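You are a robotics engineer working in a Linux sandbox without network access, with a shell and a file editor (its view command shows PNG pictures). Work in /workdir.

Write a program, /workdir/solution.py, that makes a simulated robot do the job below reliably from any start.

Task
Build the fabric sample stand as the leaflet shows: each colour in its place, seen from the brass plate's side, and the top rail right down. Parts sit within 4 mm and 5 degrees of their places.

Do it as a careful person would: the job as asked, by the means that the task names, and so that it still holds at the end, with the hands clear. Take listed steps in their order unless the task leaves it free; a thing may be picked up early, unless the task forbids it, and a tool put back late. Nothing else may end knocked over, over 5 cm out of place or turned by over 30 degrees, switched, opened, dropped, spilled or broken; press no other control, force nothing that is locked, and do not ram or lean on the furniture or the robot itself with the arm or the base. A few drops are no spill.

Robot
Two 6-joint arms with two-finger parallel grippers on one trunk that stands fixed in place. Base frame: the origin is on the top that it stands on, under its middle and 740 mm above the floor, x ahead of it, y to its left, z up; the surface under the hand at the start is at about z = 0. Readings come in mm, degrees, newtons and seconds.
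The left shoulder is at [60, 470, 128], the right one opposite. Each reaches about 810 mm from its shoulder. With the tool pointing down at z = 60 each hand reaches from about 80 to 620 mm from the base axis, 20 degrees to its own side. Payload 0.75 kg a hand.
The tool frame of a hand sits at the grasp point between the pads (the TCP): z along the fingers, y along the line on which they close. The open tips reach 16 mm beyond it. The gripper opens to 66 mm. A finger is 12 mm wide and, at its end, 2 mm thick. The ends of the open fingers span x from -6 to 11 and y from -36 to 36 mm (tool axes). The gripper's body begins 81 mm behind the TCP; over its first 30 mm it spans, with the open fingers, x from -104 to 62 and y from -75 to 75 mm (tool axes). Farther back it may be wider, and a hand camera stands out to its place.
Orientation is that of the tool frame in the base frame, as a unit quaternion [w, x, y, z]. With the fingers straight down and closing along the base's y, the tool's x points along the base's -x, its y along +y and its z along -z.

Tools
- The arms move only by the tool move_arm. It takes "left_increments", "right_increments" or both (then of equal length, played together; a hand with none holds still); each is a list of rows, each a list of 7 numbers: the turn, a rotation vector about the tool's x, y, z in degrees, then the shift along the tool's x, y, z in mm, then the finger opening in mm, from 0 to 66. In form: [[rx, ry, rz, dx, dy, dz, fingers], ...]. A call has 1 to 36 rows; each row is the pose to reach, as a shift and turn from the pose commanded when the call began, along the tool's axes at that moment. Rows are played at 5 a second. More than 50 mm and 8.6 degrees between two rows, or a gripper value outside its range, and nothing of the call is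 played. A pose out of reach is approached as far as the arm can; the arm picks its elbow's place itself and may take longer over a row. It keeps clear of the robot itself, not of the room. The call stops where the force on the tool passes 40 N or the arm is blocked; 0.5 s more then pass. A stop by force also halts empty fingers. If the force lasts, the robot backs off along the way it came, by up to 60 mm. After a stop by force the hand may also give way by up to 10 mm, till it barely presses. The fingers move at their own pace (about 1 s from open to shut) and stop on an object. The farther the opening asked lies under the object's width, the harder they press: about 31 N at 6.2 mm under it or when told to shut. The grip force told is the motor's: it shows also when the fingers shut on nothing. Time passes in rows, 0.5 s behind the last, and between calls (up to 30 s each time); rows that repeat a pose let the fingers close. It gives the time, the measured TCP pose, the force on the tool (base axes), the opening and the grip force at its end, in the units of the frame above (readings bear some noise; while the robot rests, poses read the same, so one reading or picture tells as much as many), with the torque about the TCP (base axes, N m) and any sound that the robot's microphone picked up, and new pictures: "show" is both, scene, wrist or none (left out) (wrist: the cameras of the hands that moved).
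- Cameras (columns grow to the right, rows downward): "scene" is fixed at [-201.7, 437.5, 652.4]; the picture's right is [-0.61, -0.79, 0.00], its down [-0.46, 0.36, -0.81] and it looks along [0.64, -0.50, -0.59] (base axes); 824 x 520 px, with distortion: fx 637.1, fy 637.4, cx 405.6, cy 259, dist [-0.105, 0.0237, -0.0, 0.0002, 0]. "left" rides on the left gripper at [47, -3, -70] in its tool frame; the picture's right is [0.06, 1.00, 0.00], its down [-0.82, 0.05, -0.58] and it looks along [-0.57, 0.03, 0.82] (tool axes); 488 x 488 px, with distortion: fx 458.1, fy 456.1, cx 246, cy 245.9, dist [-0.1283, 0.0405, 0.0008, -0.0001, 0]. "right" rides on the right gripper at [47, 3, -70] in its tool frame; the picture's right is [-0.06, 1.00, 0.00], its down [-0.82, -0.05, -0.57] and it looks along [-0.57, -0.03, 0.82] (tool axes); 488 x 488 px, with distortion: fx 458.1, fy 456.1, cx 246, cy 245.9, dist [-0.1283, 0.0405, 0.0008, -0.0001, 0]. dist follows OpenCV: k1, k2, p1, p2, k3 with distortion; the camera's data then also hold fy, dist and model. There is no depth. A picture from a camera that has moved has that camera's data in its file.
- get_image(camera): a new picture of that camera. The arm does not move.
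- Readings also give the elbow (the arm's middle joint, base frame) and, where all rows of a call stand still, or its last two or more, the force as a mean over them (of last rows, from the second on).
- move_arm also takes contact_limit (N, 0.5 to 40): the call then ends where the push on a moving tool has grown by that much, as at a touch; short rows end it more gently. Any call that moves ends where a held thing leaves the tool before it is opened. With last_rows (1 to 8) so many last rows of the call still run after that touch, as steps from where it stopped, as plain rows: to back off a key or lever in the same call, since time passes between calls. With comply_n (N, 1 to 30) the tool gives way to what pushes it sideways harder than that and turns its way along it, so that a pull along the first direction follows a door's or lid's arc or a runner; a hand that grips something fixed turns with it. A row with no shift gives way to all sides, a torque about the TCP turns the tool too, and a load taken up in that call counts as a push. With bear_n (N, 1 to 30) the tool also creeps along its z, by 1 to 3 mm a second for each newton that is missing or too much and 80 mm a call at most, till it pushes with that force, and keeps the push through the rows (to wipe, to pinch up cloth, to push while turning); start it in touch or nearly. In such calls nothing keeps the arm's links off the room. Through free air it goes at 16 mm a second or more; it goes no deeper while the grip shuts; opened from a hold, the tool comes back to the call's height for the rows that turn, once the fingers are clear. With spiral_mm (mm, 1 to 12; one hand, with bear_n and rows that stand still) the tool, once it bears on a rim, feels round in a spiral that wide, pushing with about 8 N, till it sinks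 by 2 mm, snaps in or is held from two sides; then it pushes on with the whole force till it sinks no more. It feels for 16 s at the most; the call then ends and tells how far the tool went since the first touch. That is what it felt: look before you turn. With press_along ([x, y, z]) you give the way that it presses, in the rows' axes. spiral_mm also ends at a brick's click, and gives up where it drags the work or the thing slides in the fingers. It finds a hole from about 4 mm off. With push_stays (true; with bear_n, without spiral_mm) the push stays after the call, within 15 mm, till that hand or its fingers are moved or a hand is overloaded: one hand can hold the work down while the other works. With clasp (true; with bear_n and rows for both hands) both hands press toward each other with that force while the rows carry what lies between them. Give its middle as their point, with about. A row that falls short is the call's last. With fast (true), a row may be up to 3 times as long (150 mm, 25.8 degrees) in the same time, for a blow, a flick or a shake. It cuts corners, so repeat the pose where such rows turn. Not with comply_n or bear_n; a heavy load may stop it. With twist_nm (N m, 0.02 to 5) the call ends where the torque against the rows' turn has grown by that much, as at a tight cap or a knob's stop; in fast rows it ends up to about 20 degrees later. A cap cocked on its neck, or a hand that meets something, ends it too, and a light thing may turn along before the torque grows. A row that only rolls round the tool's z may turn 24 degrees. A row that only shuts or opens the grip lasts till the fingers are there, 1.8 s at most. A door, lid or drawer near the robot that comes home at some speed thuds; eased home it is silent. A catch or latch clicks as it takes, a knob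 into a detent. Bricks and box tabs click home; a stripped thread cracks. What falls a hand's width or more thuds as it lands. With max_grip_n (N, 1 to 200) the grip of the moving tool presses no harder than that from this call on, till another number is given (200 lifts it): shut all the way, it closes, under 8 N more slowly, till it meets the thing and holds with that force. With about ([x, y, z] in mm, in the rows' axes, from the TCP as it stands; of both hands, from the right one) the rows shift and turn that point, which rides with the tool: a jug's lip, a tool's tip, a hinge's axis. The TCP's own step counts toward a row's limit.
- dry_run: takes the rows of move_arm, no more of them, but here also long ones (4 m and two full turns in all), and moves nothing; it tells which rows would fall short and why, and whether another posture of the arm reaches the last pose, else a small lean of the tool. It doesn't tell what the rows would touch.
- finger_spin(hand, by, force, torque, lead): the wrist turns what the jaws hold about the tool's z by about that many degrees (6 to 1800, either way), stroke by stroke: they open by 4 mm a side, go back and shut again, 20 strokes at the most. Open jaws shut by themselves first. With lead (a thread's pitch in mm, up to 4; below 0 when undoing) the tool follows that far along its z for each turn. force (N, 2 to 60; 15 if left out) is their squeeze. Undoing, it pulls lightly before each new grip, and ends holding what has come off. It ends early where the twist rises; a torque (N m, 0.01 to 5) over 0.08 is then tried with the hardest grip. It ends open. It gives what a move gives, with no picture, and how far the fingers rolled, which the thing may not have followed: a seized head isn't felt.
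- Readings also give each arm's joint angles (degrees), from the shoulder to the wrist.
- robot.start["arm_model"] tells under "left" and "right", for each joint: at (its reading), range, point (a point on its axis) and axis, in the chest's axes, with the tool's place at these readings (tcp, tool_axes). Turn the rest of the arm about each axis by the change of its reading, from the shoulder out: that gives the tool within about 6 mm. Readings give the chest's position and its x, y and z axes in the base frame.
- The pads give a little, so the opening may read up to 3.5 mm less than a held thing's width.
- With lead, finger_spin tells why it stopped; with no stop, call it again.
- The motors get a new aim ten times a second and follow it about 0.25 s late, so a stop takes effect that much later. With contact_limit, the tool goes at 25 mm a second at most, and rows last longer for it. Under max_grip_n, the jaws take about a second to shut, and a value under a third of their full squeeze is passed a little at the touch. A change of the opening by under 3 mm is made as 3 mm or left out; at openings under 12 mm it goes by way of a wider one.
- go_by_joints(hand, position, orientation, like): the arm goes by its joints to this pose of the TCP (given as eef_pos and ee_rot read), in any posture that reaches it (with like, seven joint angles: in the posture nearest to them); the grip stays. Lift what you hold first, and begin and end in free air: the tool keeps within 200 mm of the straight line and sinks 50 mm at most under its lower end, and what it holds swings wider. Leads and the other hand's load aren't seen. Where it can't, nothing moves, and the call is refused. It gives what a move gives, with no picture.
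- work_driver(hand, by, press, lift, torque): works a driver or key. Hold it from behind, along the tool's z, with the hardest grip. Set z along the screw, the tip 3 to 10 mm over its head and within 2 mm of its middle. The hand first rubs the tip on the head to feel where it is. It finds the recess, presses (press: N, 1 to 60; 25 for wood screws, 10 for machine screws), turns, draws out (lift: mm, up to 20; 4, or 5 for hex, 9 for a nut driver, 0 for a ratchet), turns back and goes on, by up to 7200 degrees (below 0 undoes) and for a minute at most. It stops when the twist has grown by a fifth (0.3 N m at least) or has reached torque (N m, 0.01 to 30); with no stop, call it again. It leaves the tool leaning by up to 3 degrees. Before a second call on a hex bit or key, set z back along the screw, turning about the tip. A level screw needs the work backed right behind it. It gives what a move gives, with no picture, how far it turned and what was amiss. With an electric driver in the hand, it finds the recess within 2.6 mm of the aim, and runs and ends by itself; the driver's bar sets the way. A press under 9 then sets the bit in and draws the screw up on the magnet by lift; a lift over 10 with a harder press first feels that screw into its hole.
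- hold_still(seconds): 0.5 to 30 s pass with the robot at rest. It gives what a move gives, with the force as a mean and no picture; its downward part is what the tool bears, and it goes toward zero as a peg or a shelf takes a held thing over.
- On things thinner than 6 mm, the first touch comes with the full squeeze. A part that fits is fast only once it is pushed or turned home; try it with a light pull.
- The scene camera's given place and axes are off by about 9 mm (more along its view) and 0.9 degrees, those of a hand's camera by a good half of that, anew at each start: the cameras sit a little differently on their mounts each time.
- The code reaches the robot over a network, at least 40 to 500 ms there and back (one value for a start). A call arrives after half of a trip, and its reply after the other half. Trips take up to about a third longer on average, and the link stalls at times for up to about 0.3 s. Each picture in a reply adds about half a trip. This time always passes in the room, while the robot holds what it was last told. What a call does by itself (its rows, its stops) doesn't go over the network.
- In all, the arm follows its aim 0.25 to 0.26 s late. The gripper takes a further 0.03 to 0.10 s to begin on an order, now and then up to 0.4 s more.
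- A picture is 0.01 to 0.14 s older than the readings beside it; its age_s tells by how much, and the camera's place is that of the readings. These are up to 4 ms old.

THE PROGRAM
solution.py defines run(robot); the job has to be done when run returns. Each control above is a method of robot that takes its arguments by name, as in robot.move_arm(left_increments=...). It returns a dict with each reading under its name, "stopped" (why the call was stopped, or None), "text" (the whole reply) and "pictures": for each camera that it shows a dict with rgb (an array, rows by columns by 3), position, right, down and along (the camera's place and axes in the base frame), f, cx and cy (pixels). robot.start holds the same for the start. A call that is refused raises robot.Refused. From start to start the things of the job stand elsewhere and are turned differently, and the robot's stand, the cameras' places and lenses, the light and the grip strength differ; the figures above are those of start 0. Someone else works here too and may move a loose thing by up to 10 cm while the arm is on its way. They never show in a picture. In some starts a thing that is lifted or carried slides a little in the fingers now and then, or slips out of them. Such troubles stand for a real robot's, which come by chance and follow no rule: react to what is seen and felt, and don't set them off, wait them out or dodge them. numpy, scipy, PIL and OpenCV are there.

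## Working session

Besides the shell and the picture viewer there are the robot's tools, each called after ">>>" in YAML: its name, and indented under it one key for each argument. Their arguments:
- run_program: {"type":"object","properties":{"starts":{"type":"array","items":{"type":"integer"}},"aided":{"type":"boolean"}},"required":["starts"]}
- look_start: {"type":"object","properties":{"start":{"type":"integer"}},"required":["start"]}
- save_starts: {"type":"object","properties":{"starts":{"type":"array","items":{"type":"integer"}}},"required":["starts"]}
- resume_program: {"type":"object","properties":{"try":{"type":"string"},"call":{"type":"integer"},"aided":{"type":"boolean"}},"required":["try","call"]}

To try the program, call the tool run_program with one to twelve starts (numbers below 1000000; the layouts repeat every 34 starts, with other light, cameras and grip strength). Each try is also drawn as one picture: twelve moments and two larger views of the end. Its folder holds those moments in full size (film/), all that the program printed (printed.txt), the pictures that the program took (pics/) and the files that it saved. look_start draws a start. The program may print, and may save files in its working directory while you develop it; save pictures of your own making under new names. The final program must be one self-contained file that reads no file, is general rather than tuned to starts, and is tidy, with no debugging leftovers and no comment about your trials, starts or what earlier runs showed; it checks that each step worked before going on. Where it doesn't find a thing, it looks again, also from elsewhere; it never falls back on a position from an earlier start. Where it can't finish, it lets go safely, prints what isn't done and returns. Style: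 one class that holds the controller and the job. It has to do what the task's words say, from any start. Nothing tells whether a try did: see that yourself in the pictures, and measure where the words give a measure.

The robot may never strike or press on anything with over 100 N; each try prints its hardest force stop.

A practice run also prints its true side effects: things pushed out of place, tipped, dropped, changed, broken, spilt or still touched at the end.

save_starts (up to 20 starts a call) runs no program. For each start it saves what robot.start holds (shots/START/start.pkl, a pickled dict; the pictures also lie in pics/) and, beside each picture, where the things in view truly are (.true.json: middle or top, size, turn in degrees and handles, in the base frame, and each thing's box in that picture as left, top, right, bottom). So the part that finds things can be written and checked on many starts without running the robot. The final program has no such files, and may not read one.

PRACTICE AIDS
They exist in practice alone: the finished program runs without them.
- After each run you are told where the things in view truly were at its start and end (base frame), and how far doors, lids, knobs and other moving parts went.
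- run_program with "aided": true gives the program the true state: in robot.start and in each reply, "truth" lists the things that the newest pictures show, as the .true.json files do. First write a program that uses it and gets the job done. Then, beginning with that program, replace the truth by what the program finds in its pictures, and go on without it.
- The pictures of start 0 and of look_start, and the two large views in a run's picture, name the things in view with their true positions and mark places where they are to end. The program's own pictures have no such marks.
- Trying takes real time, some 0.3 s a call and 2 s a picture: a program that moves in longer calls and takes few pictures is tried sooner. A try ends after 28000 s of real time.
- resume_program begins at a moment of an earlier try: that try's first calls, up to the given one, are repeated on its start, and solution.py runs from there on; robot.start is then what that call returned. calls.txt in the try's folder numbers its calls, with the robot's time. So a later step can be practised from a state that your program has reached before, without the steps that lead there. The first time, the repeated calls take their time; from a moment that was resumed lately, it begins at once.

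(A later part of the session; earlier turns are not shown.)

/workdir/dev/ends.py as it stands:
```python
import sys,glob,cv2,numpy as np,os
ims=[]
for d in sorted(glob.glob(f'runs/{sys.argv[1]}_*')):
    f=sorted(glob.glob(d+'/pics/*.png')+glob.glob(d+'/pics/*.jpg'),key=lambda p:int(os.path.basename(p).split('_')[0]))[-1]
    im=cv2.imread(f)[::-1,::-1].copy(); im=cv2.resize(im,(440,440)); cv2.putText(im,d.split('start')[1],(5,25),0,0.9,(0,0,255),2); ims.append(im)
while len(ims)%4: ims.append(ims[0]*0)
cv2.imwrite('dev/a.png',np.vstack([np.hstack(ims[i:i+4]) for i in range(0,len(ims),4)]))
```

View /workdir/dev/a.png

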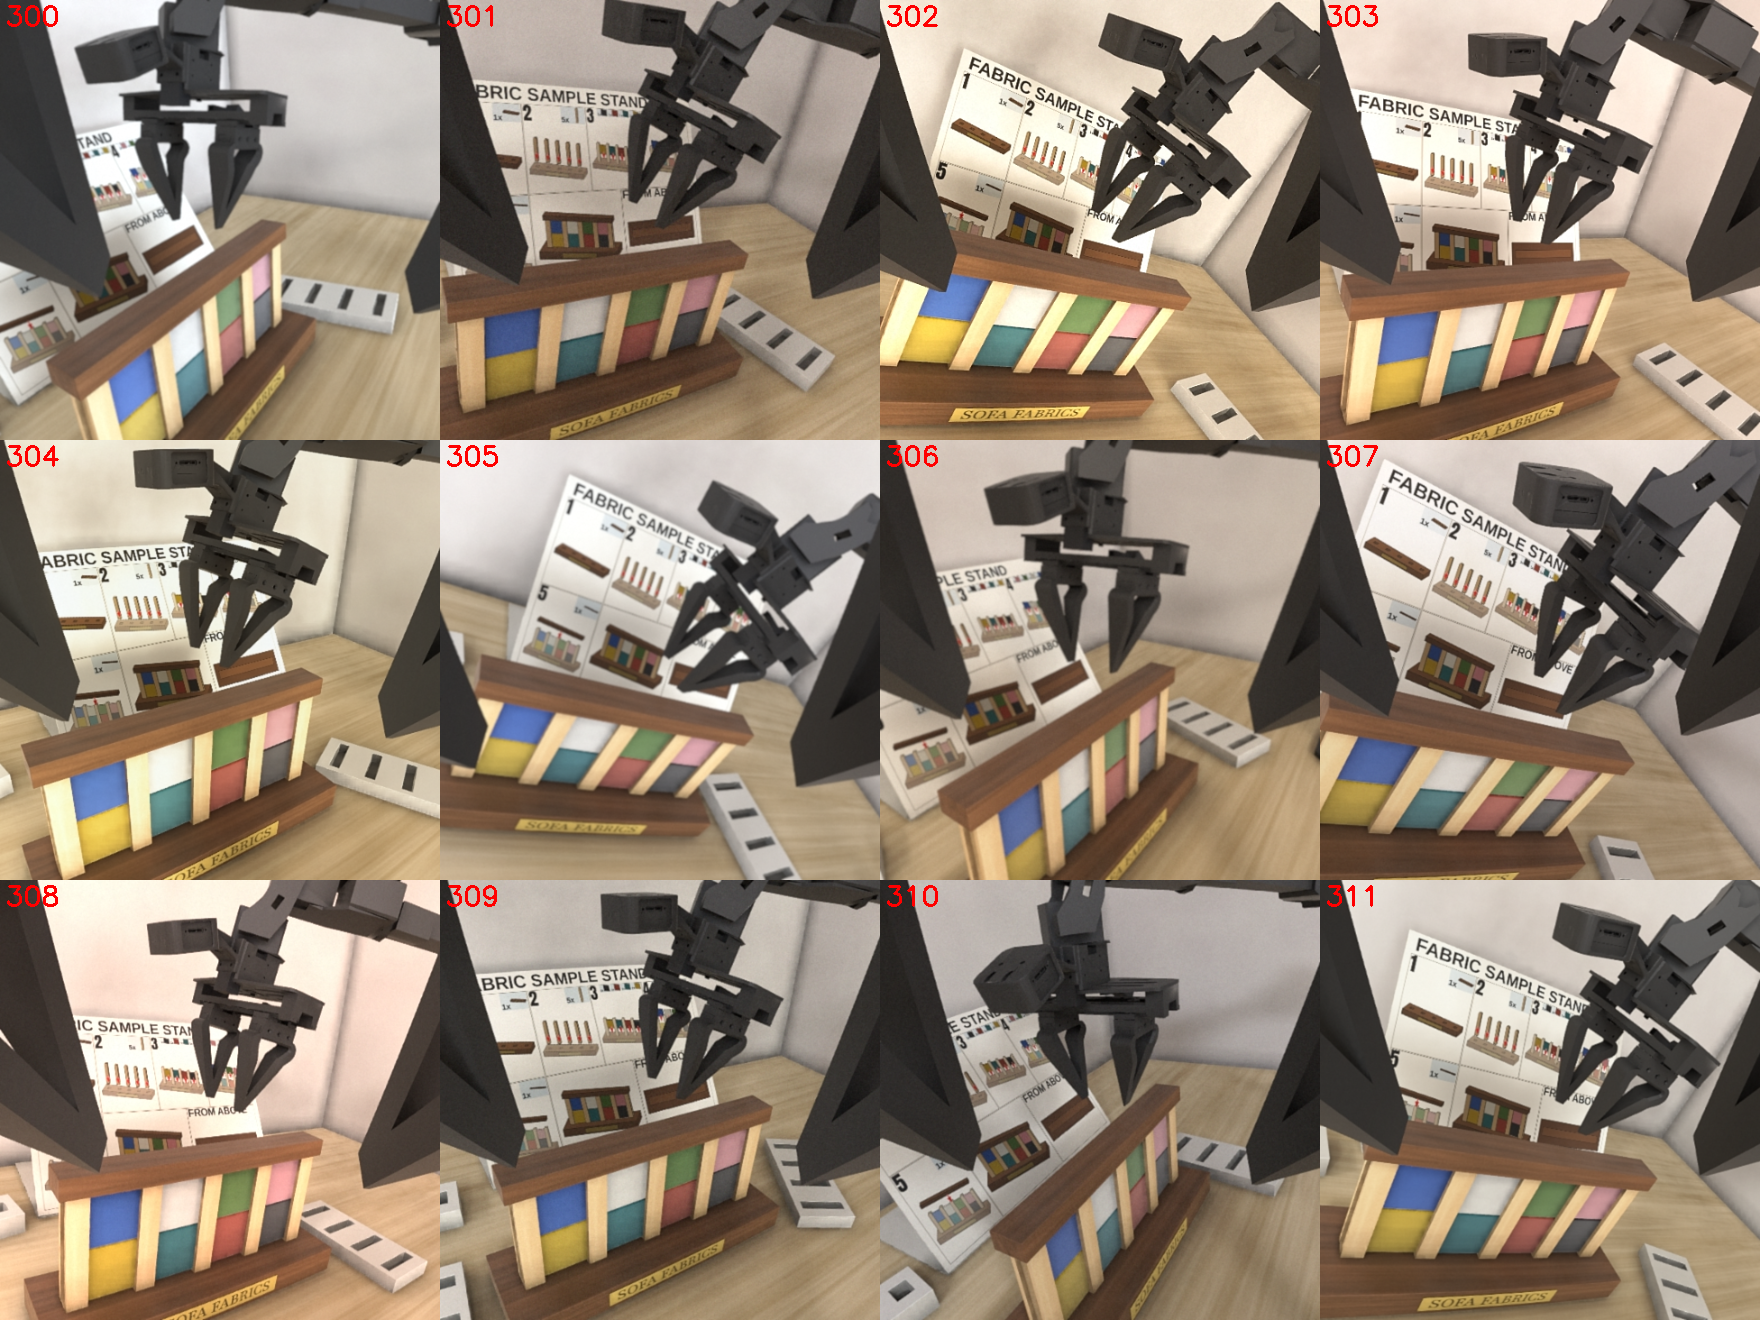

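>>> run_program:
  starts: [312,313,314,315,316,317,318,319,320,321,322,323]

```text
start 312: the program ran to its end; ended at 1606 s after 583 calls; force stops 0; side effects: none; picture: runs/044_start312/film.png
truly, at the start (base frame, mm): grooved post middle [475.0, 336.0, 81.0], turned -78.0 degrees; grooved post middle [485.0, 289.0, 81.0], turned -78.0 degrees; grooved post middle [495.0, 242.0, 81.0], turned -78.0 degrees; grooved post middle [505.0, 195.0, 81.0], turned -78.0 degrees; grooved post middle [514.0, 148.0, 81.0], turned -78.0 degrees; fabric tile middle [259.0, -314.0, 34.0], turned -94.0 degrees; fabric tile middle [348.0, 237.0, 34.0], turned -88.0 degrees; fabric tile middle [252.0, 233.0, 34.0], turned -88.0 degrees; fabric tile middle [355.0, -320.0, 34.0], turned -94.0 degrees; fabric tile middle [396.0, 239.0, 34.0], turned -88.0 degrees; fabric tile middle [307.0, -317.0, 34.0], turned -94.0 degrees; fabric tile middle [211.0, -311.0, 34.0], turned -94.0 degrees; fabric tile middle [300.0, 235.0, 34.0], turned -88.0 degrees; top rail middle [445.0, -167.0, 10.0], turned -83.0 degrees; model vase middle [313.0, 522.0, 19.0], turned -90.0 degrees; model drawer middle [390.0, 513.0, 10.0], turned -90.0 degrees
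truly, at the end (base frame, mm): grooved post middle [335.0, -186.0, 85.0], turned -90.0 degrees; grooved post middle [335.0, -117.0, 85.0], turned -90.0 degrees; grooved post middle [335.0, -49.0, 85.0], turned -90.0 degrees; grooved post middle [335.0, 18.0, 85.0], turned -90.0 degrees; grooved post middle [335.0, 86.0, 85.0], turned -90.0 degrees; fabric tile middle [335.0, 52.0, 62.0], turned -90.0 degrees; fabric tile middle [335.0, -16.0, 62.0], turned -90.0 degrees; fabric tile middle [335.0, -83.0, 62.0], turned -90.0 degrees; fabric tile middle [335.0, -151.0, 62.0], turned -90.0 degrees; fabric tile middle [335.0, 53.0, 119.0], turned -90.0 degrees; fabric tile middle [335.0, -15.0, 119.0], turned -90.0 degrees; fabric tile middle [335.0, -83.0, 119.0], turned -90.0 degrees; fabric tile middle [335.0, -151.0, 119.0], turned -90.0 degrees; top rail middle [335.0, -48.0, 159.0], turned -90.0 degrees; tile holder middle [280.0, -315.0, 10.0], turned -94.0 degrees; model vase middle [313.0, 522.0, 19.0], turned -90.0 degrees
The stand is built.

start 313: the program ran to its end; ended at 1491 s after 572 calls; force stops 0; side effects: none; picture: runs/044_start313/film.png
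truly, at the start (base frame, mm): grooved post middle [480.0, 360.0, 81.0], turned -84.0 degrees; grooved post middle [485.0, 312.0, 81.0], turned -84.0 degrees; grooved post middle [489.0, 265.0, 81.0], turned -84.0 degrees; grooved post middle [494.0, 217.0, 81.0], turned -84.0 degrees; grooved post middle [499.0, 169.0, 81.0], turned -84.0 degrees; fabric tile middle [262.0, -359.0, 34.0], turned -89.0 degrees; fabric tile middle [288.0, 186.0, 34.0], turned -88.0 degrees; fabric tile middle [192.0, 183.0, 34.0], turned -88.0 degrees; fabric tile middle [358.0, -357.0, 34.0], turned -89.0 degrees; fabric tile middle [336.0, 188.0, 34.0], turned -88.0 degrees; fabric tile middle [310.0, -358.0, 34.0], turned -89.0 degrees; fabric tile middle [214.0, -359.0, 34.0], turned -89.0 degrees; fabric tile middle [240.0, 185.0, 34.0], turned -88.0 degrees; top rail middle [460.0, -322.0, 10.0], turned -87.0 degrees; tile holder middle [286.0, -358.0, 10.0], turned -89.0 degrees; model drawer middle [390.0, 513.0, 10.0], turned -90.0 degrees
truly, at the end (base frame, mm): grooved post middle [335.0, -186.0, 85.0], turned -90.0 degrees; grooved post middle [335.0, -118.0, 85.0], turned -90.0 degrees; grooved post middle [335.0, -50.0, 85.0], turned -90.0 degrees; grooved post middle [335.0, 18.0, 85.0], turned -90.0 degrees; grooved post middle [335.0, 86.0, 85.0], turned -90.0 degrees; fabric tile middle [335.0, 52.0, 62.0], turned -90.0 degrees; fabric tile middle [335.0, -16.0, 62.0], turned -90.0 degrees; fabric tile middle [335.0, -83.0, 62.0], turned -90.0 degrees; fabric tile middle [336.0, -152.0, 62.0], turned -90.0 degrees; fabric tile middle [335.0, 53.0, 119.0], turned -90.0 degrees; fabric tile middle [336.0, -15.0, 119.0], turned -90.0 degrees; fabric tile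 middle [336.0, -84.0, 119.0], turned -90.0 degrees; fabric tile middle [335.0, -151.0, 119.0], turned -90.0 degrees; top rail middle [335.0, -50.0, 159.0], turned -90.0 degrees; tile holder middle [285.0, -358.0, 10.0], turned -89.0 degrees; model vase middle [313.0, 522.0, 19.0], turned -90.0 degrees
The stand is built.

start 314: the program ran to its end; ended at 1613 s after 598 calls; force stops 0; side effects: none; picture: runs/044_start314/film.png
truly, at the start (base frame, mm): grooved post middle [535.0, 313.0, 81.0], turned -87.0 degrees; grooved post middle [537.0, 265.0, 81.0], turned -87.0 degrees; grooved post middle [540.0, 217.0, 81.0], turned -87.0 degrees; grooved post middle [543.0, 169.0, 81.0], turned -87.0 degrees; grooved post middle [546.0, 121.0, 81.0], turned -87.0 degrees; fabric tile middle [315.0, -329.0, 34.0], turned -116.0 degrees; fabric tile middle [406.0, 255.0, 34.0], turned -73.0 degrees; fabric tile middle [314.0, 228.0, 34.0], turned -73.0 degrees; fabric tile middle [401.0, -371.0, 34.0], turned -116.0 degrees; fabric tile middle [452.0, 269.0, 34.0], turned -73.0 degrees; fabric tile middle [358.0, -350.0, 34.0], turned -116.0 degrees; fabric tile middle [271.0, -308.0, 34.0], turned -116.0 degrees; fabric tile middle [360.0, 242.0, 34.0], turned -73.0 degrees; top rail middle [476.0, -272.0, 10.0], turned -91.0 degrees; sample stand base middle [335.0, -50.0, 17.0], turned -90.0 degrees; tile holder middle [383.0, 248.0, 10.0], turned -73.0 degrees
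truly, at the end (base frame, mm): grooved post middle [335.0, -186.0, 85.0], turned -90.0 degrees; grooved post middle [335.0, -118.0, 85.0], turned -90.0 degrees; grooved post middle [335.0, -50.0, 85.0], turned -90.0 degrees; grooved post middle [335.0, 18.0, 85.0], turned -90.0 degrees; grooved post middle [335.0, 86.0, 85.0], turned -90.0 degrees; fabric tile middle [335.0, 53.0, 62.0], turned -90.0 degrees; fabric tile middle [335.0, -16.0, 62.0], turned -90.0 degrees; fabric tile middle [336.0, -84.0, 62.0], turned -90.0 degrees; fabric tile middle [335.0, -152.0, 62.0], turned -90.0 degrees; fabric tile middle [335.0, 53.0, 119.0], turned -90.0 degrees; fabric tile middle [335.0, -15.0, 119.0], turned -90.0 degrees; fabric tile middle [335.0, -84.0, 119.0], turned -90.0 degrees; fabric tile middle [336.0, -152.0, 119.0], turned -90.0 degrees; top rail middle [336.0, -50.0, 159.0], turned -90.0 degrees; tile holder middle [334.0, -339.0, 10.0], turned -116.0 degrees; model vase middle [313.0, 522.0, 19.0], turned -90.0 degrees
The stand is built.

start 315: the program ran to its end; ended at 1663 s after 620 calls; force stops 0; side effects: none; picture: runs/044_start315/film.png
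truly, at the start (base frame, mm): grooved post middle [497.0, 313.0, 81.0], turned -77.0 degrees; grooved post middle [508.0, 267.0, 81.0], turned -77.0 degrees; grooved post middle [519.0, 220.0, 81.0], turned -77.0 degrees; grooved post middle [530.0, 173.0, 81.0], turned -77.0 degrees; grooved post middle [541.0, 126.0, 81.0], turned -77.0 degrees; fabric tile middle [277.0, -315.0, 34.0], turned -112.0 degrees; fabric tile middle [329.0, 210.0, 34.0], turned -75.0 degrees; fabric tile middle [237.0, 185.0, 34.0], turned -75.0 degrees; fabric tile middle [366.0, -350.0, 34.0], turned -112.0 degrees; fabric tile middle [376.0, 222.0, 34.0], turned -75.0 degrees; fabric tile middle [322.0, -332.0, 34.0], turned -112.0 degrees; fabric tile middle [233.0, -297.0, 34.0], turned -112.0 degrees; fabric tile middle [283.0, 198.0, 34.0], turned -75.0 degrees; top rail middle [462.0, -221.0, 10.0], turned -86.0 degrees; sample stand base middle [335.0, -50.0, 17.0], turned -90.0 degrees; tile holder middle [306.0, 204.0, 10.0], turned -75.0 degrees
truly, at the end (base frame, mm): grooved post middle [335.0, -186.0, 85.0], turned -91.0 degrees; grooved post middle [335.0, -118.0, 85.0], turned -89.0 degrees; grooved post middle [335.0, -50.0, 85.0], turned -90.0 degrees; grooved post middle [335.0, 19.0, 85.0], turned -90.0 degrees; grooved post middle [335.0, 86.0, 85.0], turned -90.0 degrees; fabric tile middle [335.0, 52.0, 62.0], turned -90.0 degrees; fabric tile middle [335.0, -15.0, 62.0], turned -90.0 degrees; fabric tile middle [336.0, -83.0, 62.0], turned -90.0 degrees; fabric tile middle [336.0, -152.0, 62.0], turned -90.0 degrees; fabric tile middle [334.0, 53.0, 119.0], turned -90.0 degrees; fabric tile middle [335.0, -15.0, 119.0], turned -90.0 degrees; fabric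 tile middle [335.0, -83.0, 119.0], turned -89.0 degrees; fabric tile middle [336.0, -151.0, 119.0], turned -90.0 degrees; top rail middle [335.0, -50.0, 159.0], turned -90.0 degrees; tile holder middle [298.0, -324.0, 10.0], turned -112.0 degrees; model vase middle [313.0, 522.0, 19.0], turned -90.0 degrees
the rail slipped out of the fingers
The stand is built.

start 316: the program ran to its end; ended at 1773 s after 679 calls; force stops 0; side effects: none; picture: runs/044_start316/film.png
truly, at the start (base frame, mm): grooved post middle [553.0, 253.0, 81.0], turned -108.0 degrees; grooved post middle [538.0, 207.0, 81.0], turned -108.0 degrees; grooved post middle [523.0, 161.0, 81.0], turned -108.0 degrees; grooved post middle [508.0, 116.0, 81.0], turned -108.0 degrees; grooved post middle [493.0, 70.0, 81.0], turned -108.0 degrees; fabric tile middle [200.0, -365.0, 34.0], turned -95.0 degrees; fabric tile middle [292.0, 160.0, 34.0], turned -87.0 degrees; fabric tile middle [196.0, 155.0, 34.0], turned -87.0 degrees; fabric tile middle [296.0, -373.0, 34.0], turned -95.0 degrees; fabric tile middle [340.0, 162.0, 34.0], turned -87.0 degrees; fabric tile middle [248.0, -369.0, 34.0], turned -95.0 degrees; fabric tile middle [152.0, -360.0, 34.0], turned -95.0 degrees; fabric tile middle [244.0, 157.0, 34.0], turned -87.0 degrees; top rail middle [433.0, -305.0, 10.0], turned -88.0 degrees; tile holder middle [224.0, -367.0, 10.0], turned -95.0 degrees; tile holder middle [268.0, 158.0, 10.0], turned -87.0 degrees
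truly, at the end (base frame, mm): grooved post middle [335.0, -236.0, 85.0], turned -90.0 degrees; grooved post middle [335.0, -168.0, 85.0], turned -90.0 degrees; grooved post middle [335.0, -100.0, 85.0], turned -90.0 degrees; grooved post middle [335.0, -32.0, 85.0], turned -90.0 degrees; grooved post middle [335.0, 36.0, 85.0], turned -90.0 degrees; fabric tile middle [335.0, 3.0, 62.0], turned 90.0 degrees; fabric tile middle [336.0, -66.0, 62.0], turned -90.0 degrees; fabric tile middle [335.0, -133.0, 62.0], turned -89.0 degrees; fabric tile middle [335.0, -201.0, 62.0], turned -90.0 degrees; fabric tile middle [335.0, 3.0, 119.0], turned -90.0 degrees; fabric tile middle [335.0, -65.0, 119.0], turned -89.0 degrees; fabric tile middle [335.0, -133.0, 119.0], turned -89.0 degrees; fabric tile middle [335.0, -201.0, 119.0], turned -91.0 degrees; top rail middle [335.0, -99.0, 159.0], turned -90.0 degrees; tile holder middle [224.0, -367.0, 10.0], turned -95.0 degrees; model drawer middle [390.0, 535.0, 10.0], turned -90.0 degrees
The stand is built.

start 317: the program ran to its end; ended at 1520 s after 595 calls; force stops 0; side effects: none; picture: runs/044_start317/film.png
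truly, at the start (base frame, mm): grooved post middle [501.0, 315.0, 81.0], turned -70.0 degrees; grooved post middle [518.0, 270.0, 81.0], turned -70.0 degrees; grooved post middle [534.0, 225.0, 81.0], turned -70.0 degrees; grooved post middle [551.0, 180.0, 81.0], turned -70.0 degrees; grooved post middle [568.0, 135.0, 81.0], turned -70.0 degrees; fabric tile middle [311.0, -348.0, 34.0], turned -66.0 degrees; fabric tile middle [266.0, 221.0, 34.0], turned -119.0 degrees; fabric tile middle [182.0, 267.0, 34.0], turned -119.0 degrees; fabric tile middle [399.0, -309.0, 34.0], turned -66.0 degrees; fabric tile middle [308.0, 198.0, 34.0], turned -119.0 degrees; fabric tile middle [355.0, -328.0, 34.0], turned -66.0 degrees; fabric tile middle [267.0, -367.0, 34.0], turned -66.0 degrees; fabric tile middle [224.0, 244.0, 34.0], turned -119.0 degrees; top rail middle [483.0, -236.0, 10.0], turned -91.0 degrees; tile holder middle [333.0, -338.0, 10.0], turned -66.0 degrees; model drawer middle [390.0, 513.0, 10.0], turned -90.0 degrees
truly, at the end (base frame, mm): grooved post middle [335.0, -186.0, 85.0], turned -90.0 degrees; grooved post middle [335.0, -118.0, 85.0], turned -90.0 degrees; grooved post middle [335.0, -50.0, 85.0], turned -90.0 degrees; grooved post middle [335.0, 18.0, 85.0], turned -90.0 degrees; grooved post middle [335.0, 86.0, 85.0], turned -90.0 degrees; fabric tile middle [335.0, 52.0, 62.0], turned -90.0 degrees; fabric tile middle [335.0, -16.0, 62.0], turned -90.0 degrees; fabric tile middle [336.0, -84.0, 62.0], turned -90.0 degrees; fabric tile middle [335.0, -152.0, 62.0], turned -90.0 degrees; fabric tile middle [335.0, 52.0, 119.0], turned -90.0 degrees; fabric tile middle [336.0, -15.0, 119.0], turned -90.0 degrees; fabric tile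 middle [335.0, -84.0, 119.0], turned -90.0 degrees; fabric tile middle [335.0, -152.0, 119.0], turned -90.0 degrees; top rail middle [336.0, -49.0, 159.0], turned -90.0 degrees; tile holder middle [333.0, -338.0, 10.0], turned -66.0 degrees; tile holder middle [247.0, 232.0, 10.0], turned -119.0 degrees
The stand is built.

start 318: the program ran to its end; ended at 1566 s after 571 calls; force stops 0; side effects: none; picture: runs/044_start318/film.png
truly, at the start (base frame, mm): grooved post middle [509.0, 314.0, 81.0], turned -90.0 degrees; grooved post middle [509.0, 266.0, 81.0], turned -90.0 degrees; grooved post middle [510.0, 218.0, 81.0], turned -90.0 degrees; grooved post middle [510.0, 170.0, 81.0], turned -90.0 degrees; grooved post middle [510.0, 122.0, 81.0], turned -90.0 degrees; fabric tile middle [213.0, -347.0, 34.0], turned -95.0 degrees; fabric tile middle [300.0, 248.0, 34.0], turned -100.0 degrees; fabric tile middle [205.0, 265.0, 34.0], turned -100.0 degrees; fabric tile middle [308.0, -355.0, 34.0], turned -95.0 degrees; fabric tile middle [347.0, 239.0, 34.0], turned -100.0 degrees; fabric tile middle [260.0, -351.0, 34.0], turned -95.0 degrees; fabric tile middle [165.0, -342.0, 34.0], turned -95.0 degrees; fabric tile middle [252.0, 256.0, 34.0], turned -100.0 degrees; top rail middle [451.0, -236.0, 10.0], turned -100.0 degrees; tile holder middle [237.0, -349.0, 10.0], turned -95.0 degrees; tile holder middle [276.0, 252.0, 10.0], turned -100.0 degrees
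truly, at the end (base frame, mm): grooved post middle [335.0, -186.0, 85.0], turned -90.0 degrees; grooved post middle [335.0, -118.0, 85.0], turned -90.0 degrees; grooved post middle [335.0, -50.0, 85.0], turned -90.0 degrees; grooved post middle [335.0, 18.0, 85.0], turned -90.0 degrees; grooved post middle [335.0, 86.0, 85.0], turned -90.0 degrees; fabric tile middle [335.0, 52.0, 62.0], turned -90.0 degrees; fabric tile middle [336.0, -16.0, 62.0], turned -90.0 degrees; fabric tile middle [335.0, -84.0, 62.0], turned -89.0 degrees; fabric tile middle [335.0, -152.0, 62.0], turned -90.0 degrees; fabric tile middle [336.0, 52.0, 119.0], turned -90.0 degrees; fabric tile middle [335.0, -16.0, 119.0], turned -90.0 degrees; fabric tile middle [335.0, -84.0, 119.0], turned -90.0 degrees; fabric tile middle [335.0, -152.0, 119.0], turned -90.0 degrees; top rail middle [335.0, -49.0, 159.0], turned -90.0 degrees; tile holder middle [238.0, -349.0, 10.0], turned -95.0 degrees; tile holder middle [274.0, 252.0, 10.0], turned -101.0 degrees
The stand is built.

start 319: the program ran to its end; ended at 1590 s after 577 calls; force stops 0; side effects: none; picture: runs/044_start319/film.png
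truly, at the start (base frame, mm): grooved post middle [570.0, 358.0, 81.0], turned -117.0 degrees; grooved post middle [548.0, 315.0, 81.0], turned -117.0 degrees; grooved post middle [526.0, 273.0, 81.0], turned -117.0 degrees; grooved post middle [504.0, 230.0, 81.0], turned -117.0 degrees; grooved post middle [482.0, 187.0, 81.0], turned -117.0 degrees; fabric tile middle [178.0, -268.0, 34.0], turned -80.0 degrees; fabric tile middle [247.0, 250.0, 34.0], turned -84.0 degrees; fabric tile middle [151.0, 240.0, 34.0], turned -84.0 degrees; fabric tile middle [273.0, -252.0, 34.0], turned -80.0 degrees; fabric tile middle [294.0, 255.0, 34.0], turned -84.0 degrees; fabric tile middle [225.0, -260.0, 34.0], turned -80.0 degrees; fabric tile middle [131.0, -276.0, 34.0], turned -80.0 degrees; fabric tile middle [199.0, 245.0, 34.0], turned -84.0 degrees; top rail middle [452.0, -145.0, 10.0], turned -80.0 degrees; model vase middle [313.0, 572.0, 19.0], turned -90.0 degrees; model drawer middle [390.0, 563.0, 10.0], turned -90.0 degrees
truly, at the end (base frame, mm): grooved post middle [335.0, -136.0, 85.0], turned -90.0 degrees; grooved post middle [335.0, -68.0, 85.0], turned -90.0 degrees; grooved post middle [335.0, 0.0, 85.0], turned -90.0 degrees; grooved post middle [335.0, 68.0, 85.0], turned -90.0 degrees; grooved post middle [335.0, 137.0, 85.0], turned -90.0 degrees; fabric tile middle [335.0, 103.0, 62.0], turned -90.0 degrees; fabric tile middle [335.0, 35.0, 62.0], turned -90.0 degrees; fabric tile middle [335.0, -34.0, 62.0], turned -89.0 degrees; fabric tile middle [335.0, -102.0, 62.0], turned -89.0 degrees; fabric tile middle [334.0, 103.0, 119.0], turned -90.0 degrees; fabric tile middle [335.0, 35.0, 119.0], turned -90.0 degrees; fabric tile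 middle [335.0, -33.0, 119.0], turned -90.0 degrees; fabric tile middle [335.0, -102.0, 119.0], turned -90.0 degrees; top rail middle [335.0, 1.0, 159.0], turned -90.0 degrees; tile holder middle [201.0, -264.0, 10.0], turned -80.0 degrees; tile holder middle [223.0, 247.0, 10.0], turned -84.0 degrees
The stand is built.

start 320: the program ran to its end; ended at 1612 s after 547 calls; force stops 0; side effects: none; picture: runs/044_start320/film.png
truly, at the start (base frame, mm): grooved post middle [481.0, 351.0, 81.0], turned -86.0 degrees; grooved post middle [484.0, 303.0, 81.0], turned -86.0 degrees; grooved post middle [487.0, 256.0, 81.0], turned -86.0 degrees; grooved post middle [490.0, 208.0, 81.0], turned -86.0 degrees; grooved post middle [493.0, 160.0, 81.0], turned -86.0 degrees; fabric tile middle [241.0, -283.0, 34.0], turned -87.0 degrees; fabric tile middle [347.0, 204.0, 34.0], turned -96.0 degrees; fabric tile middle [252.0, 214.0, 34.0], turned -96.0 degrees; fabric tile middle [337.0, -278.0, 34.0], turned -87.0 degrees; fabric tile middle [395.0, 198.0, 34.0], turned -96.0 degrees; fabric tile middle [289.0, -280.0, 34.0], turned -87.0 degrees; fabric tile middle [194.0, -286.0, 34.0], turned -87.0 degrees; fabric tile middle [299.0, 209.0, 34.0], turned -96.0 degrees; top rail middle [464.0, -265.0, 10.0], turned -83.0 degrees; tile holder middle [323.0, 206.0, 10.0], turned -96.0 degrees; post holder middle [487.0, 256.0, 14.0], turned -86.0 degrees
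truly, at the end (base frame, mm): grooved post middle [335.0, -186.0, 85.0], turned -90.0 degrees; grooved post middle [335.0, -117.0, 85.0], turned -90.0 degrees; grooved post middle [335.0, -49.0, 85.0], turned -90.0 degrees; grooved post middle [335.0, 18.0, 85.0], turned -90.0 degrees; grooved post middle [335.0, 86.0, 85.0], turned -90.0 degrees; fabric tile middle [335.0, 52.0, 62.0], turned -90.0 degrees; fabric tile middle [335.0, -16.0, 62.0], turned -89.0 degrees; fabric tile middle [335.0, -83.0, 62.0], turned -90.0 degrees; fabric tile middle [335.0, -152.0, 62.0], turned -90.0 degrees; fabric tile middle [336.0, 53.0, 119.0], turned -90.0 degrees; fabric tile middle [336.0, -15.0, 119.0], turned -90.0 degrees; fabric tile middle [336.0, -83.0, 119.0], turned -90.0 degrees; fabric tile middle [336.0, -151.0, 119.0], turned -90.0 degrees; top rail middle [336.0, -49.0, 159.0], turned -90.0 degrees; tile holder middle [265.0, -282.0, 10.0], turned -87.0 degrees; model vase middle [313.0, 522.0, 19.0], turned -90.0 degrees
The stand is built.

start 321: the program ran to its end; ended at 1478 s after 587 calls; force stops 3, the hardest at 40 N; side effects: none; picture: runs/044_start321/film.png
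truly, at the start (base frame, mm): grooved post middle [480.0, 343.0, 81.0], turned -75.0 degrees; grooved post middle [492.0, 296.0, 81.0], turned -75.0 degrees; grooved post middle [504.0, 250.0, 81.0], turned -75.0 degrees; grooved post middle [516.0, 203.0, 81.0], turned -75.0 degrees; grooved post middle [528.0, 157.0, 81.0], turned -75.0 degrees; fabric tile middle [229.0, -333.0, 34.0], turned -106.0 degrees; fabric tile middle [287.0, 244.0, 34.0], turned -107.0 degrees; fabric tile middle [195.0, 271.0, 34.0], turned -107.0 degrees; fabric tile middle [322.0, -359.0, 34.0], turned -106.0 degrees; fabric tile middle [333.0, 230.0, 34.0], turned -107.0 degrees; fabric tile middle [276.0, -346.0, 34.0], turned -106.0 degrees; fabric tile middle [183.0, -320.0, 34.0], turned -106.0 degrees; fabric tile middle [241.0, 258.0, 34.0], turned -107.0 degrees; top rail middle [445.0, -143.0, 10.0], turned -100.0 degrees; sample stand base middle [335.0, -50.0, 17.0], turned -90.0 degrees; tile holder middle [264.0, 251.0, 10.0], turned -107.0 degrees
truly, at the end (base frame, mm): grooved post middle [335.0, -185.0, 85.0], turned -90.0 degrees; grooved post middle [335.0, -117.0, 85.0], turned -90.0 degrees; grooved post middle [335.0, -50.0, 85.0], turned -90.0 degrees; grooved post middle [335.0, 19.0, 85.0], turned -90.0 degrees; grooved post middle [335.0, 86.0, 85.0], turned -90.0 degrees; fabric tile middle [335.0, 52.0, 62.0], turned -90.0 degrees; fabric tile middle [335.0, -15.0, 62.0], turned -90.0 degrees; fabric tile middle [335.0, -83.0, 62.0], turned -90.0 degrees; fabric tile middle [335.0, -151.0, 62.0], turned -90.0 degrees; fabric tile middle [335.0, 53.0, 119.0], turned -90.0 degrees; fabric tile middle [335.0, -15.0, 119.0], turned -90.0 degrees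; fabric tile middle [335.0, -83.0, 119.0], turned -90.0 degrees; fabric tile middle [335.0, -151.0, 119.0], turned -90.0 degrees; top rail middle [335.0, -48.0, 159.0], turned -90.0 degrees; tile holder middle [246.0, -340.0, 10.0], turned -106.0 degrees; tile holder middle [263.0, 251.0, 10.0], turned -107.0 degrees
The stand is built.

start 322: the program ran to its end; ended at 1528 s after 583 calls; force stops 0; side effects: none; picture: runs/044_start322/film.png
truly, at the start (base frame, mm): grooved post middle [489.0, 355.0, 81.0], turned -89.0 degrees; grooved post middle [490.0, 307.0, 81.0], turned -89.0 degrees; grooved post middle [491.0, 259.0, 81.0], turned -89.0 degrees; grooved post middle [492.0, 211.0, 81.0], turned -89.0 degrees; grooved post middle [493.0, 163.0, 81.0], turned -89.0 degrees; fabric tile middle [267.0, -270.0, 34.0], turned -74.0 degrees; fabric tile middle [200.0, 257.0, 34.0], turned -108.0 degrees; fabric tile middle [109.0, 286.0, 34.0], turned -108.0 degrees; fabric tile middle [359.0, -243.0, 34.0], turned -74.0 degrees; fabric tile middle [246.0, 242.0, 34.0], turned -108.0 degrees; fabric tile middle [313.0, -257.0, 34.0], turned -74.0 degrees; fabric tile middle [220.0, -283.0, 34.0], turned -74.0 degrees; fabric tile middle [154.0, 272.0, 34.0], turned -108.0 degrees; top rail middle [431.0, -219.0, 10.0], turned -91.0 degrees; tile holder middle [290.0, -263.0, 10.0], turned -74.0 degrees; post holder middle [491.0, 259.0, 14.0], turned -89.0 degrees
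truly, at the end (base frame, mm): grooved post middle [285.0, -136.0, 85.0], turned -90.0 degrees; grooved post middle [285.0, -68.0, 85.0], turned -91.0 degrees; grooved post middle [285.0, 0.0, 85.0], turned -90.0 degrees; grooved post middle [285.0, 68.0, 85.0], turned -90.0 degrees; grooved post middle [285.0, 136.0, 85.0], turned -90.0 degrees; fabric tile middle [285.0, 102.0, 62.0], turned -90.0 degrees; fabric tile middle [285.0, 35.0, 62.0], turned -90.0 degrees; fabric tile middle [285.0, -34.0, 62.0], turned -90.0 degrees; fabric tile middle [285.0, -102.0, 62.0], turned -90.0 degrees; fabric tile middle [286.0, 103.0, 119.0], turned -90.0 degrees; fabric tile middle [286.0, 35.0, 119.0], turned -90.0 degrees; fabric tile middle [285.0, -33.0, 119.0], turned -90.0 degrees; fabric tile middle [285.0, -101.0, 119.0], turned -90.0 degrees; top rail middle [285.0, 2.0, 159.0], turned -90.0 degrees; tile holder middle [290.0, -263.0, 10.0], turned -74.0 degrees; tile holder middle [177.0, 265.0, 10.0], turned -108.0 degrees
The stand is built.

start 323: the program ran to its end; ended at 1444 s after 565 calls; force stops 0; side effects: none; picture: runs/044_start323/film.png
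truly, at the start (base frame, mm): grooved post middle [500.0, 321.0, 81.0], turned -72.0 degrees; grooved post middle [515.0, 275.0, 81.0], turned -72.0 degrees; grooved post middle [530.0, 229.0, 81.0], turned -72.0 degrees; grooved post middle [545.0, 184.0, 81.0], turned -72.0 degrees; grooved post middle [559.0, 138.0, 81.0], turned -72.0 degrees; fabric tile middle [321.0, -333.0, 34.0], turned -107.0 degrees; fabric tile middle [234.0, 210.0, 34.0], turned -110.0 degrees; fabric tile middle [144.0, 243.0, 34.0], turned -110.0 degrees; fabric tile middle [413.0, -361.0, 34.0], turned -107.0 degrees; fabric tile middle [279.0, 193.0, 34.0], turned -110.0 degrees; fabric tile middle [367.0, -347.0, 34.0], turned -107.0 degrees; fabric tile middle [275.0, -319.0, 34.0], turned -107.0 degrees; fabric tile middle [189.0, 227.0, 34.0], turned -110.0 degrees; top rail middle [480.0, -255.0, 10.0], turned -90.0 degrees; tile holder middle [344.0, -340.0, 10.0], turned -107.0 degrees; tile holder middle [212.0, 218.0, 10.0], turned -110.0 degrees
truly, at the end (base frame, mm): grooved post middle [335.0, -186.0, 85.0], turned -90.0 degrees; grooved post middle [335.0, -118.0, 85.0], turned -90.0 degrees; grooved post middle [335.0, -49.0, 85.0], turned -90.0 degrees; grooved post middle [335.0, 18.0, 85.0], turned -90.0 degrees; grooved post middle [335.0, 86.0, 85.0], turned -90.0 degrees; fabric tile middle [335.0, 53.0, 62.0], turned -90.0 degrees; fabric tile middle [335.0, -15.0, 62.0], turned -90.0 degrees; fabric tile middle [335.0, -84.0, 62.0], turned -89.0 degrees; fabric tile middle [335.0, -152.0, 62.0], turned -90.0 degrees; fabric tile middle [335.0, 53.0, 119.0], turned -90.0 degrees; fabric tile middle [336.0, -15.0, 119.0], turned -90.0 degrees; fabric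 tile middle [335.0, -83.0, 119.0], turned -89.0 degrees; fabric tile middle [335.0, -152.0, 119.0], turned -90.0 degrees; top rail middle [336.0, -48.0, 159.0], turned -90.0 degrees; tile holder middle [343.0, -340.0, 10.0], turned -107.0 degrees; model vase middle [313.0, 522.0, 19.0], turned -90.0 degrees
The stand is built.
```

```bash
cd /workdir && python3 dev/ends.py 044; grep -n "go_by" runs/044_start321/calls.txt; grep -c go_by runs/04[34]_*/calls.txt; ls runs/044_start321 runs/044_start321/pics | head -30
```

```text
1:1 0.9 s go_by_joints
4:4 11.9 s go_by_joints
72:72 257.2 s go_by_joints
77:77 263.4 s go_by_joints
82:82 270.7 s go_by_joints
runs/043_start300/calls.txt:2
runs/043_start301/calls.txt:2
runs/043_start302/calls.txt:2
runs/043_start303/calls.txt:2
runs/043_start304/calls.txt:2
runs/043_start305/calls.txt:2
runs/043_start306/calls.txt:2
runs/043_start307/calls.txt:2
runs/043_start308/calls.txt:2
runs/043_start309/calls.txt:2
runs/043_start310/calls.txt:2
runs/043_start311/calls.txt:2
runs/044_start312/calls.txt:2
runs/044_start313/calls.txt:2
runs/044_start314/calls.txt:2
runs/044_start315/calls.txt:4
runs/044_start316/calls.txt:3
runs/044_start317/calls.txt:2
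runs/044_start318/calls.txt:2
runs/044_start319/calls.txt:2
runs/044_start320/calls.txt:2
runs/044_start321/calls.txt:5
runs/044_start322/calls.txt:2
runs/044_start323/calls.txt:2
runs/044_start321:
calls.txt
film
film.png
pics
printed.txt
solution.py

runs/044_start321/pics:
000_left.json
000_left.png
000_right.json
000_right.png
000_scene.json
000_scene.png
009_right.json
009_right.png
013_right.json
013_right.png
016_right.json
016_right.png
018_right.json
018_right.png
021_right.json
021_right.png
025_right.json
025_right.png
028_right.json
028_right.png
032_right.json
```

View /workdir/dev/a.png

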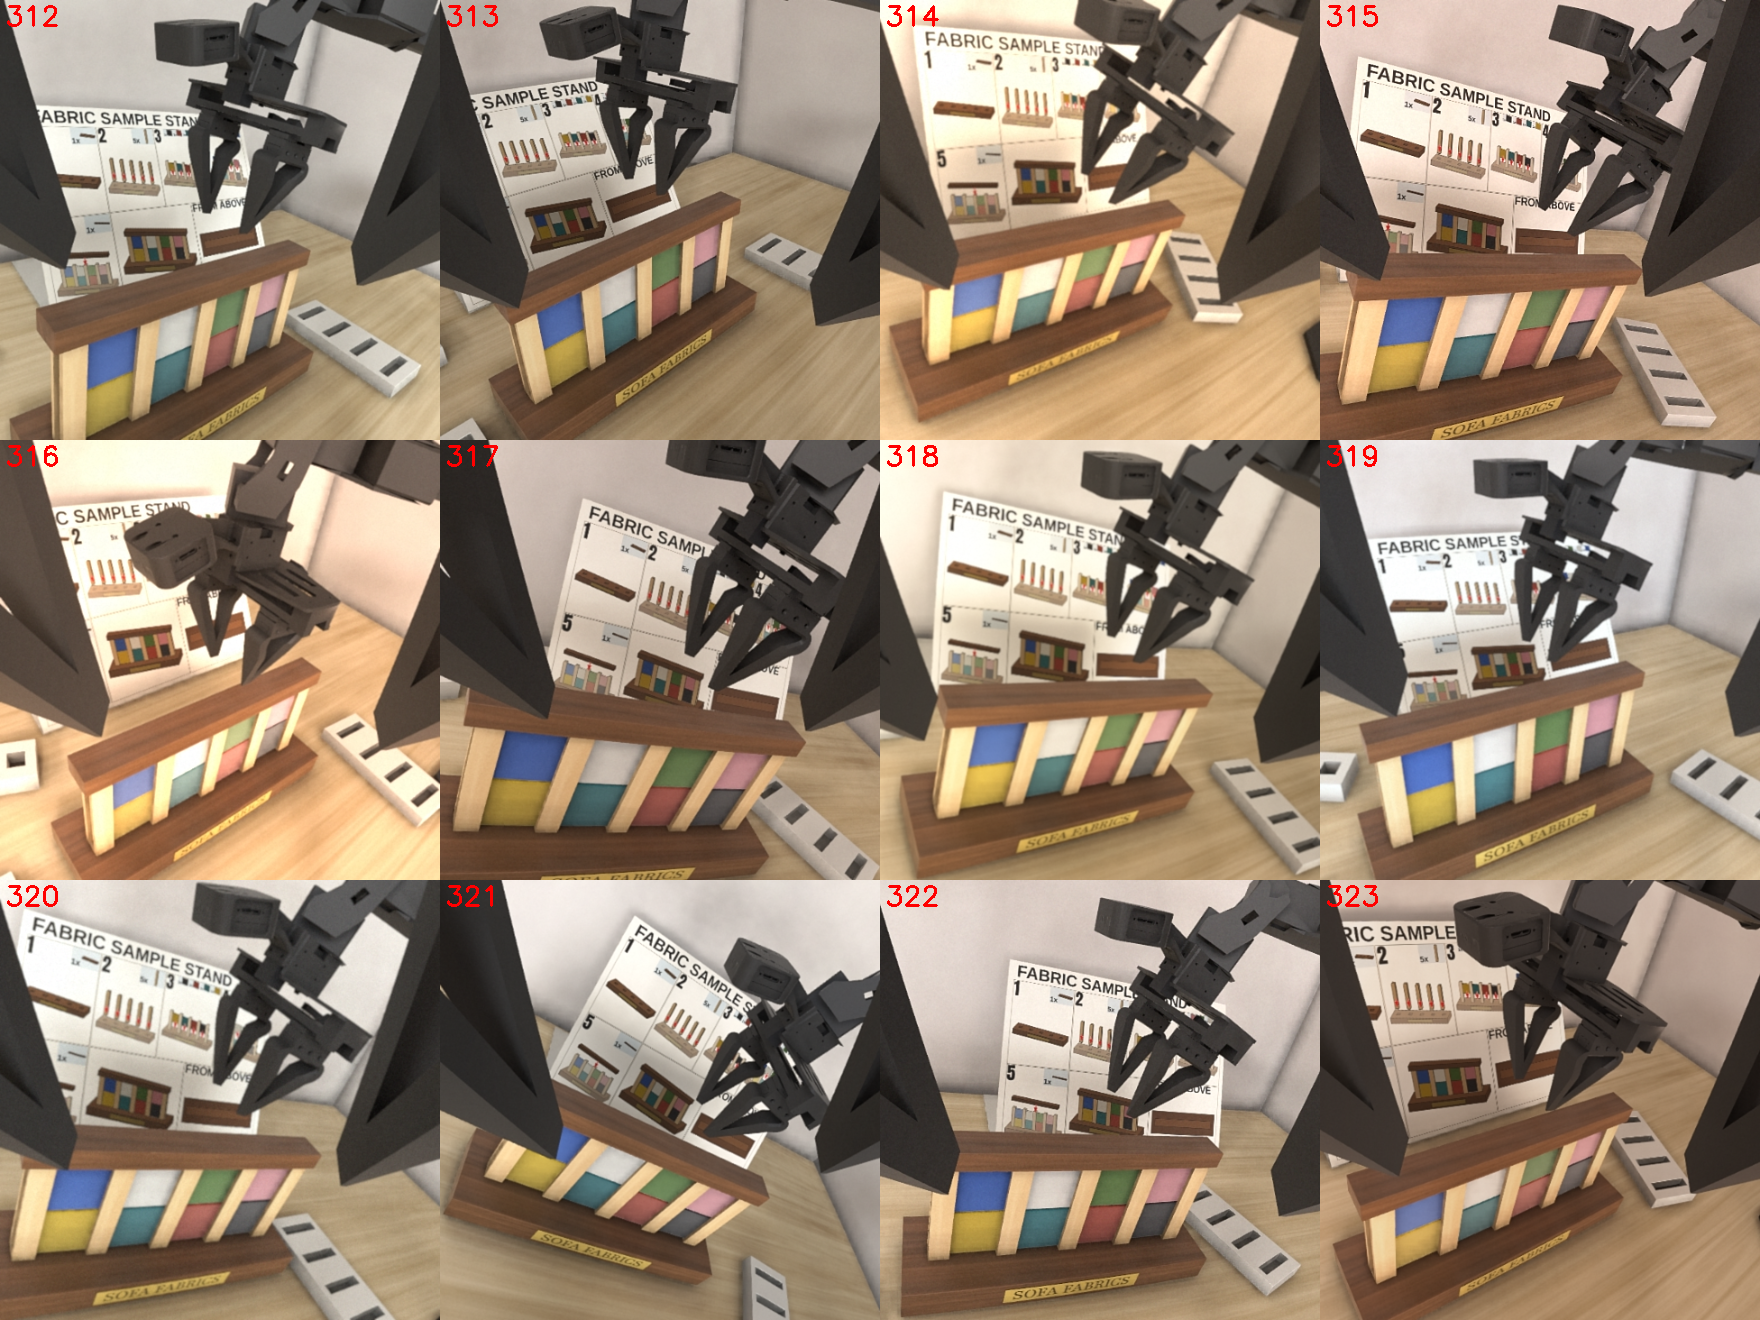

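```bash
cd /workdir && sed -n 55,100p runs/044_start321/calls.txt; grep -n -B6 -A3 "go_by" runs/044_start316/calls.txt | tail -12
```

```text
55 210.6 s move_arm
56 212.6 s move_arm
57 213.8 s move_arm
58 217.4 s move_arm
59 226.5 s move_arm
60 230.1 s move_arm
61 237.6 s move_arm
62 238.4 s move_arm
63 239.6 s move_arm
64 241.1 s move_arm
65 242.5 s move_arm
66 243.9 s move_arm
67 244.6 s move_arm
68 245.3 s move_arm
69 253.4 s move_arm
70 255.3 s move_arm
71 256.1 s move_arm
72 257.2 s go_by_joints
73 258.4 s move_arm
74 260.2 s move_arm
75 261.6 s move_arm
76 262.4 s move_arm
77 263.4 s go_by_joints
78 264.8 s move_arm
79 265.9 s move_arm
80 267.7 s move_arm
81 269.9 s move_arm
82 270.7 s go_by_joints
83 274.4 s move_arm
84 276.2 s move_arm
85 278.6 s move_arm
86 279.8 s move_arm
87 282.2 s move_arm
88 290.1 s move_arm
89 292.2 s move_arm
90 293.0 s move_arm
91 304.9 s move_arm
92 305.6 s move_arm
93 307.3 s move_arm
94 309.1 s move_arm
95 311.0 s move_arm
96 312.4 s move_arm
97 313.8 s move_arm
98 317.2 s move_arm
99 325.6 s move_arm
100 329.4 s move_arm
6-6 17.4 s move_arm
--
547-547 1442.8 s move_arm
548-548 1444.7 s move_arm
549-549 1446.4 s move_arm
550-550 1448.0 s move_arm
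551-551 1449.7 s move_arm
552-552 1451.2 s move_arm
553:553 1452.2 s go_by_joints
554-554 1455.6 s move_arm
555-555 1462.6 s move_arm
556-556 1470.7 s move_arm
```

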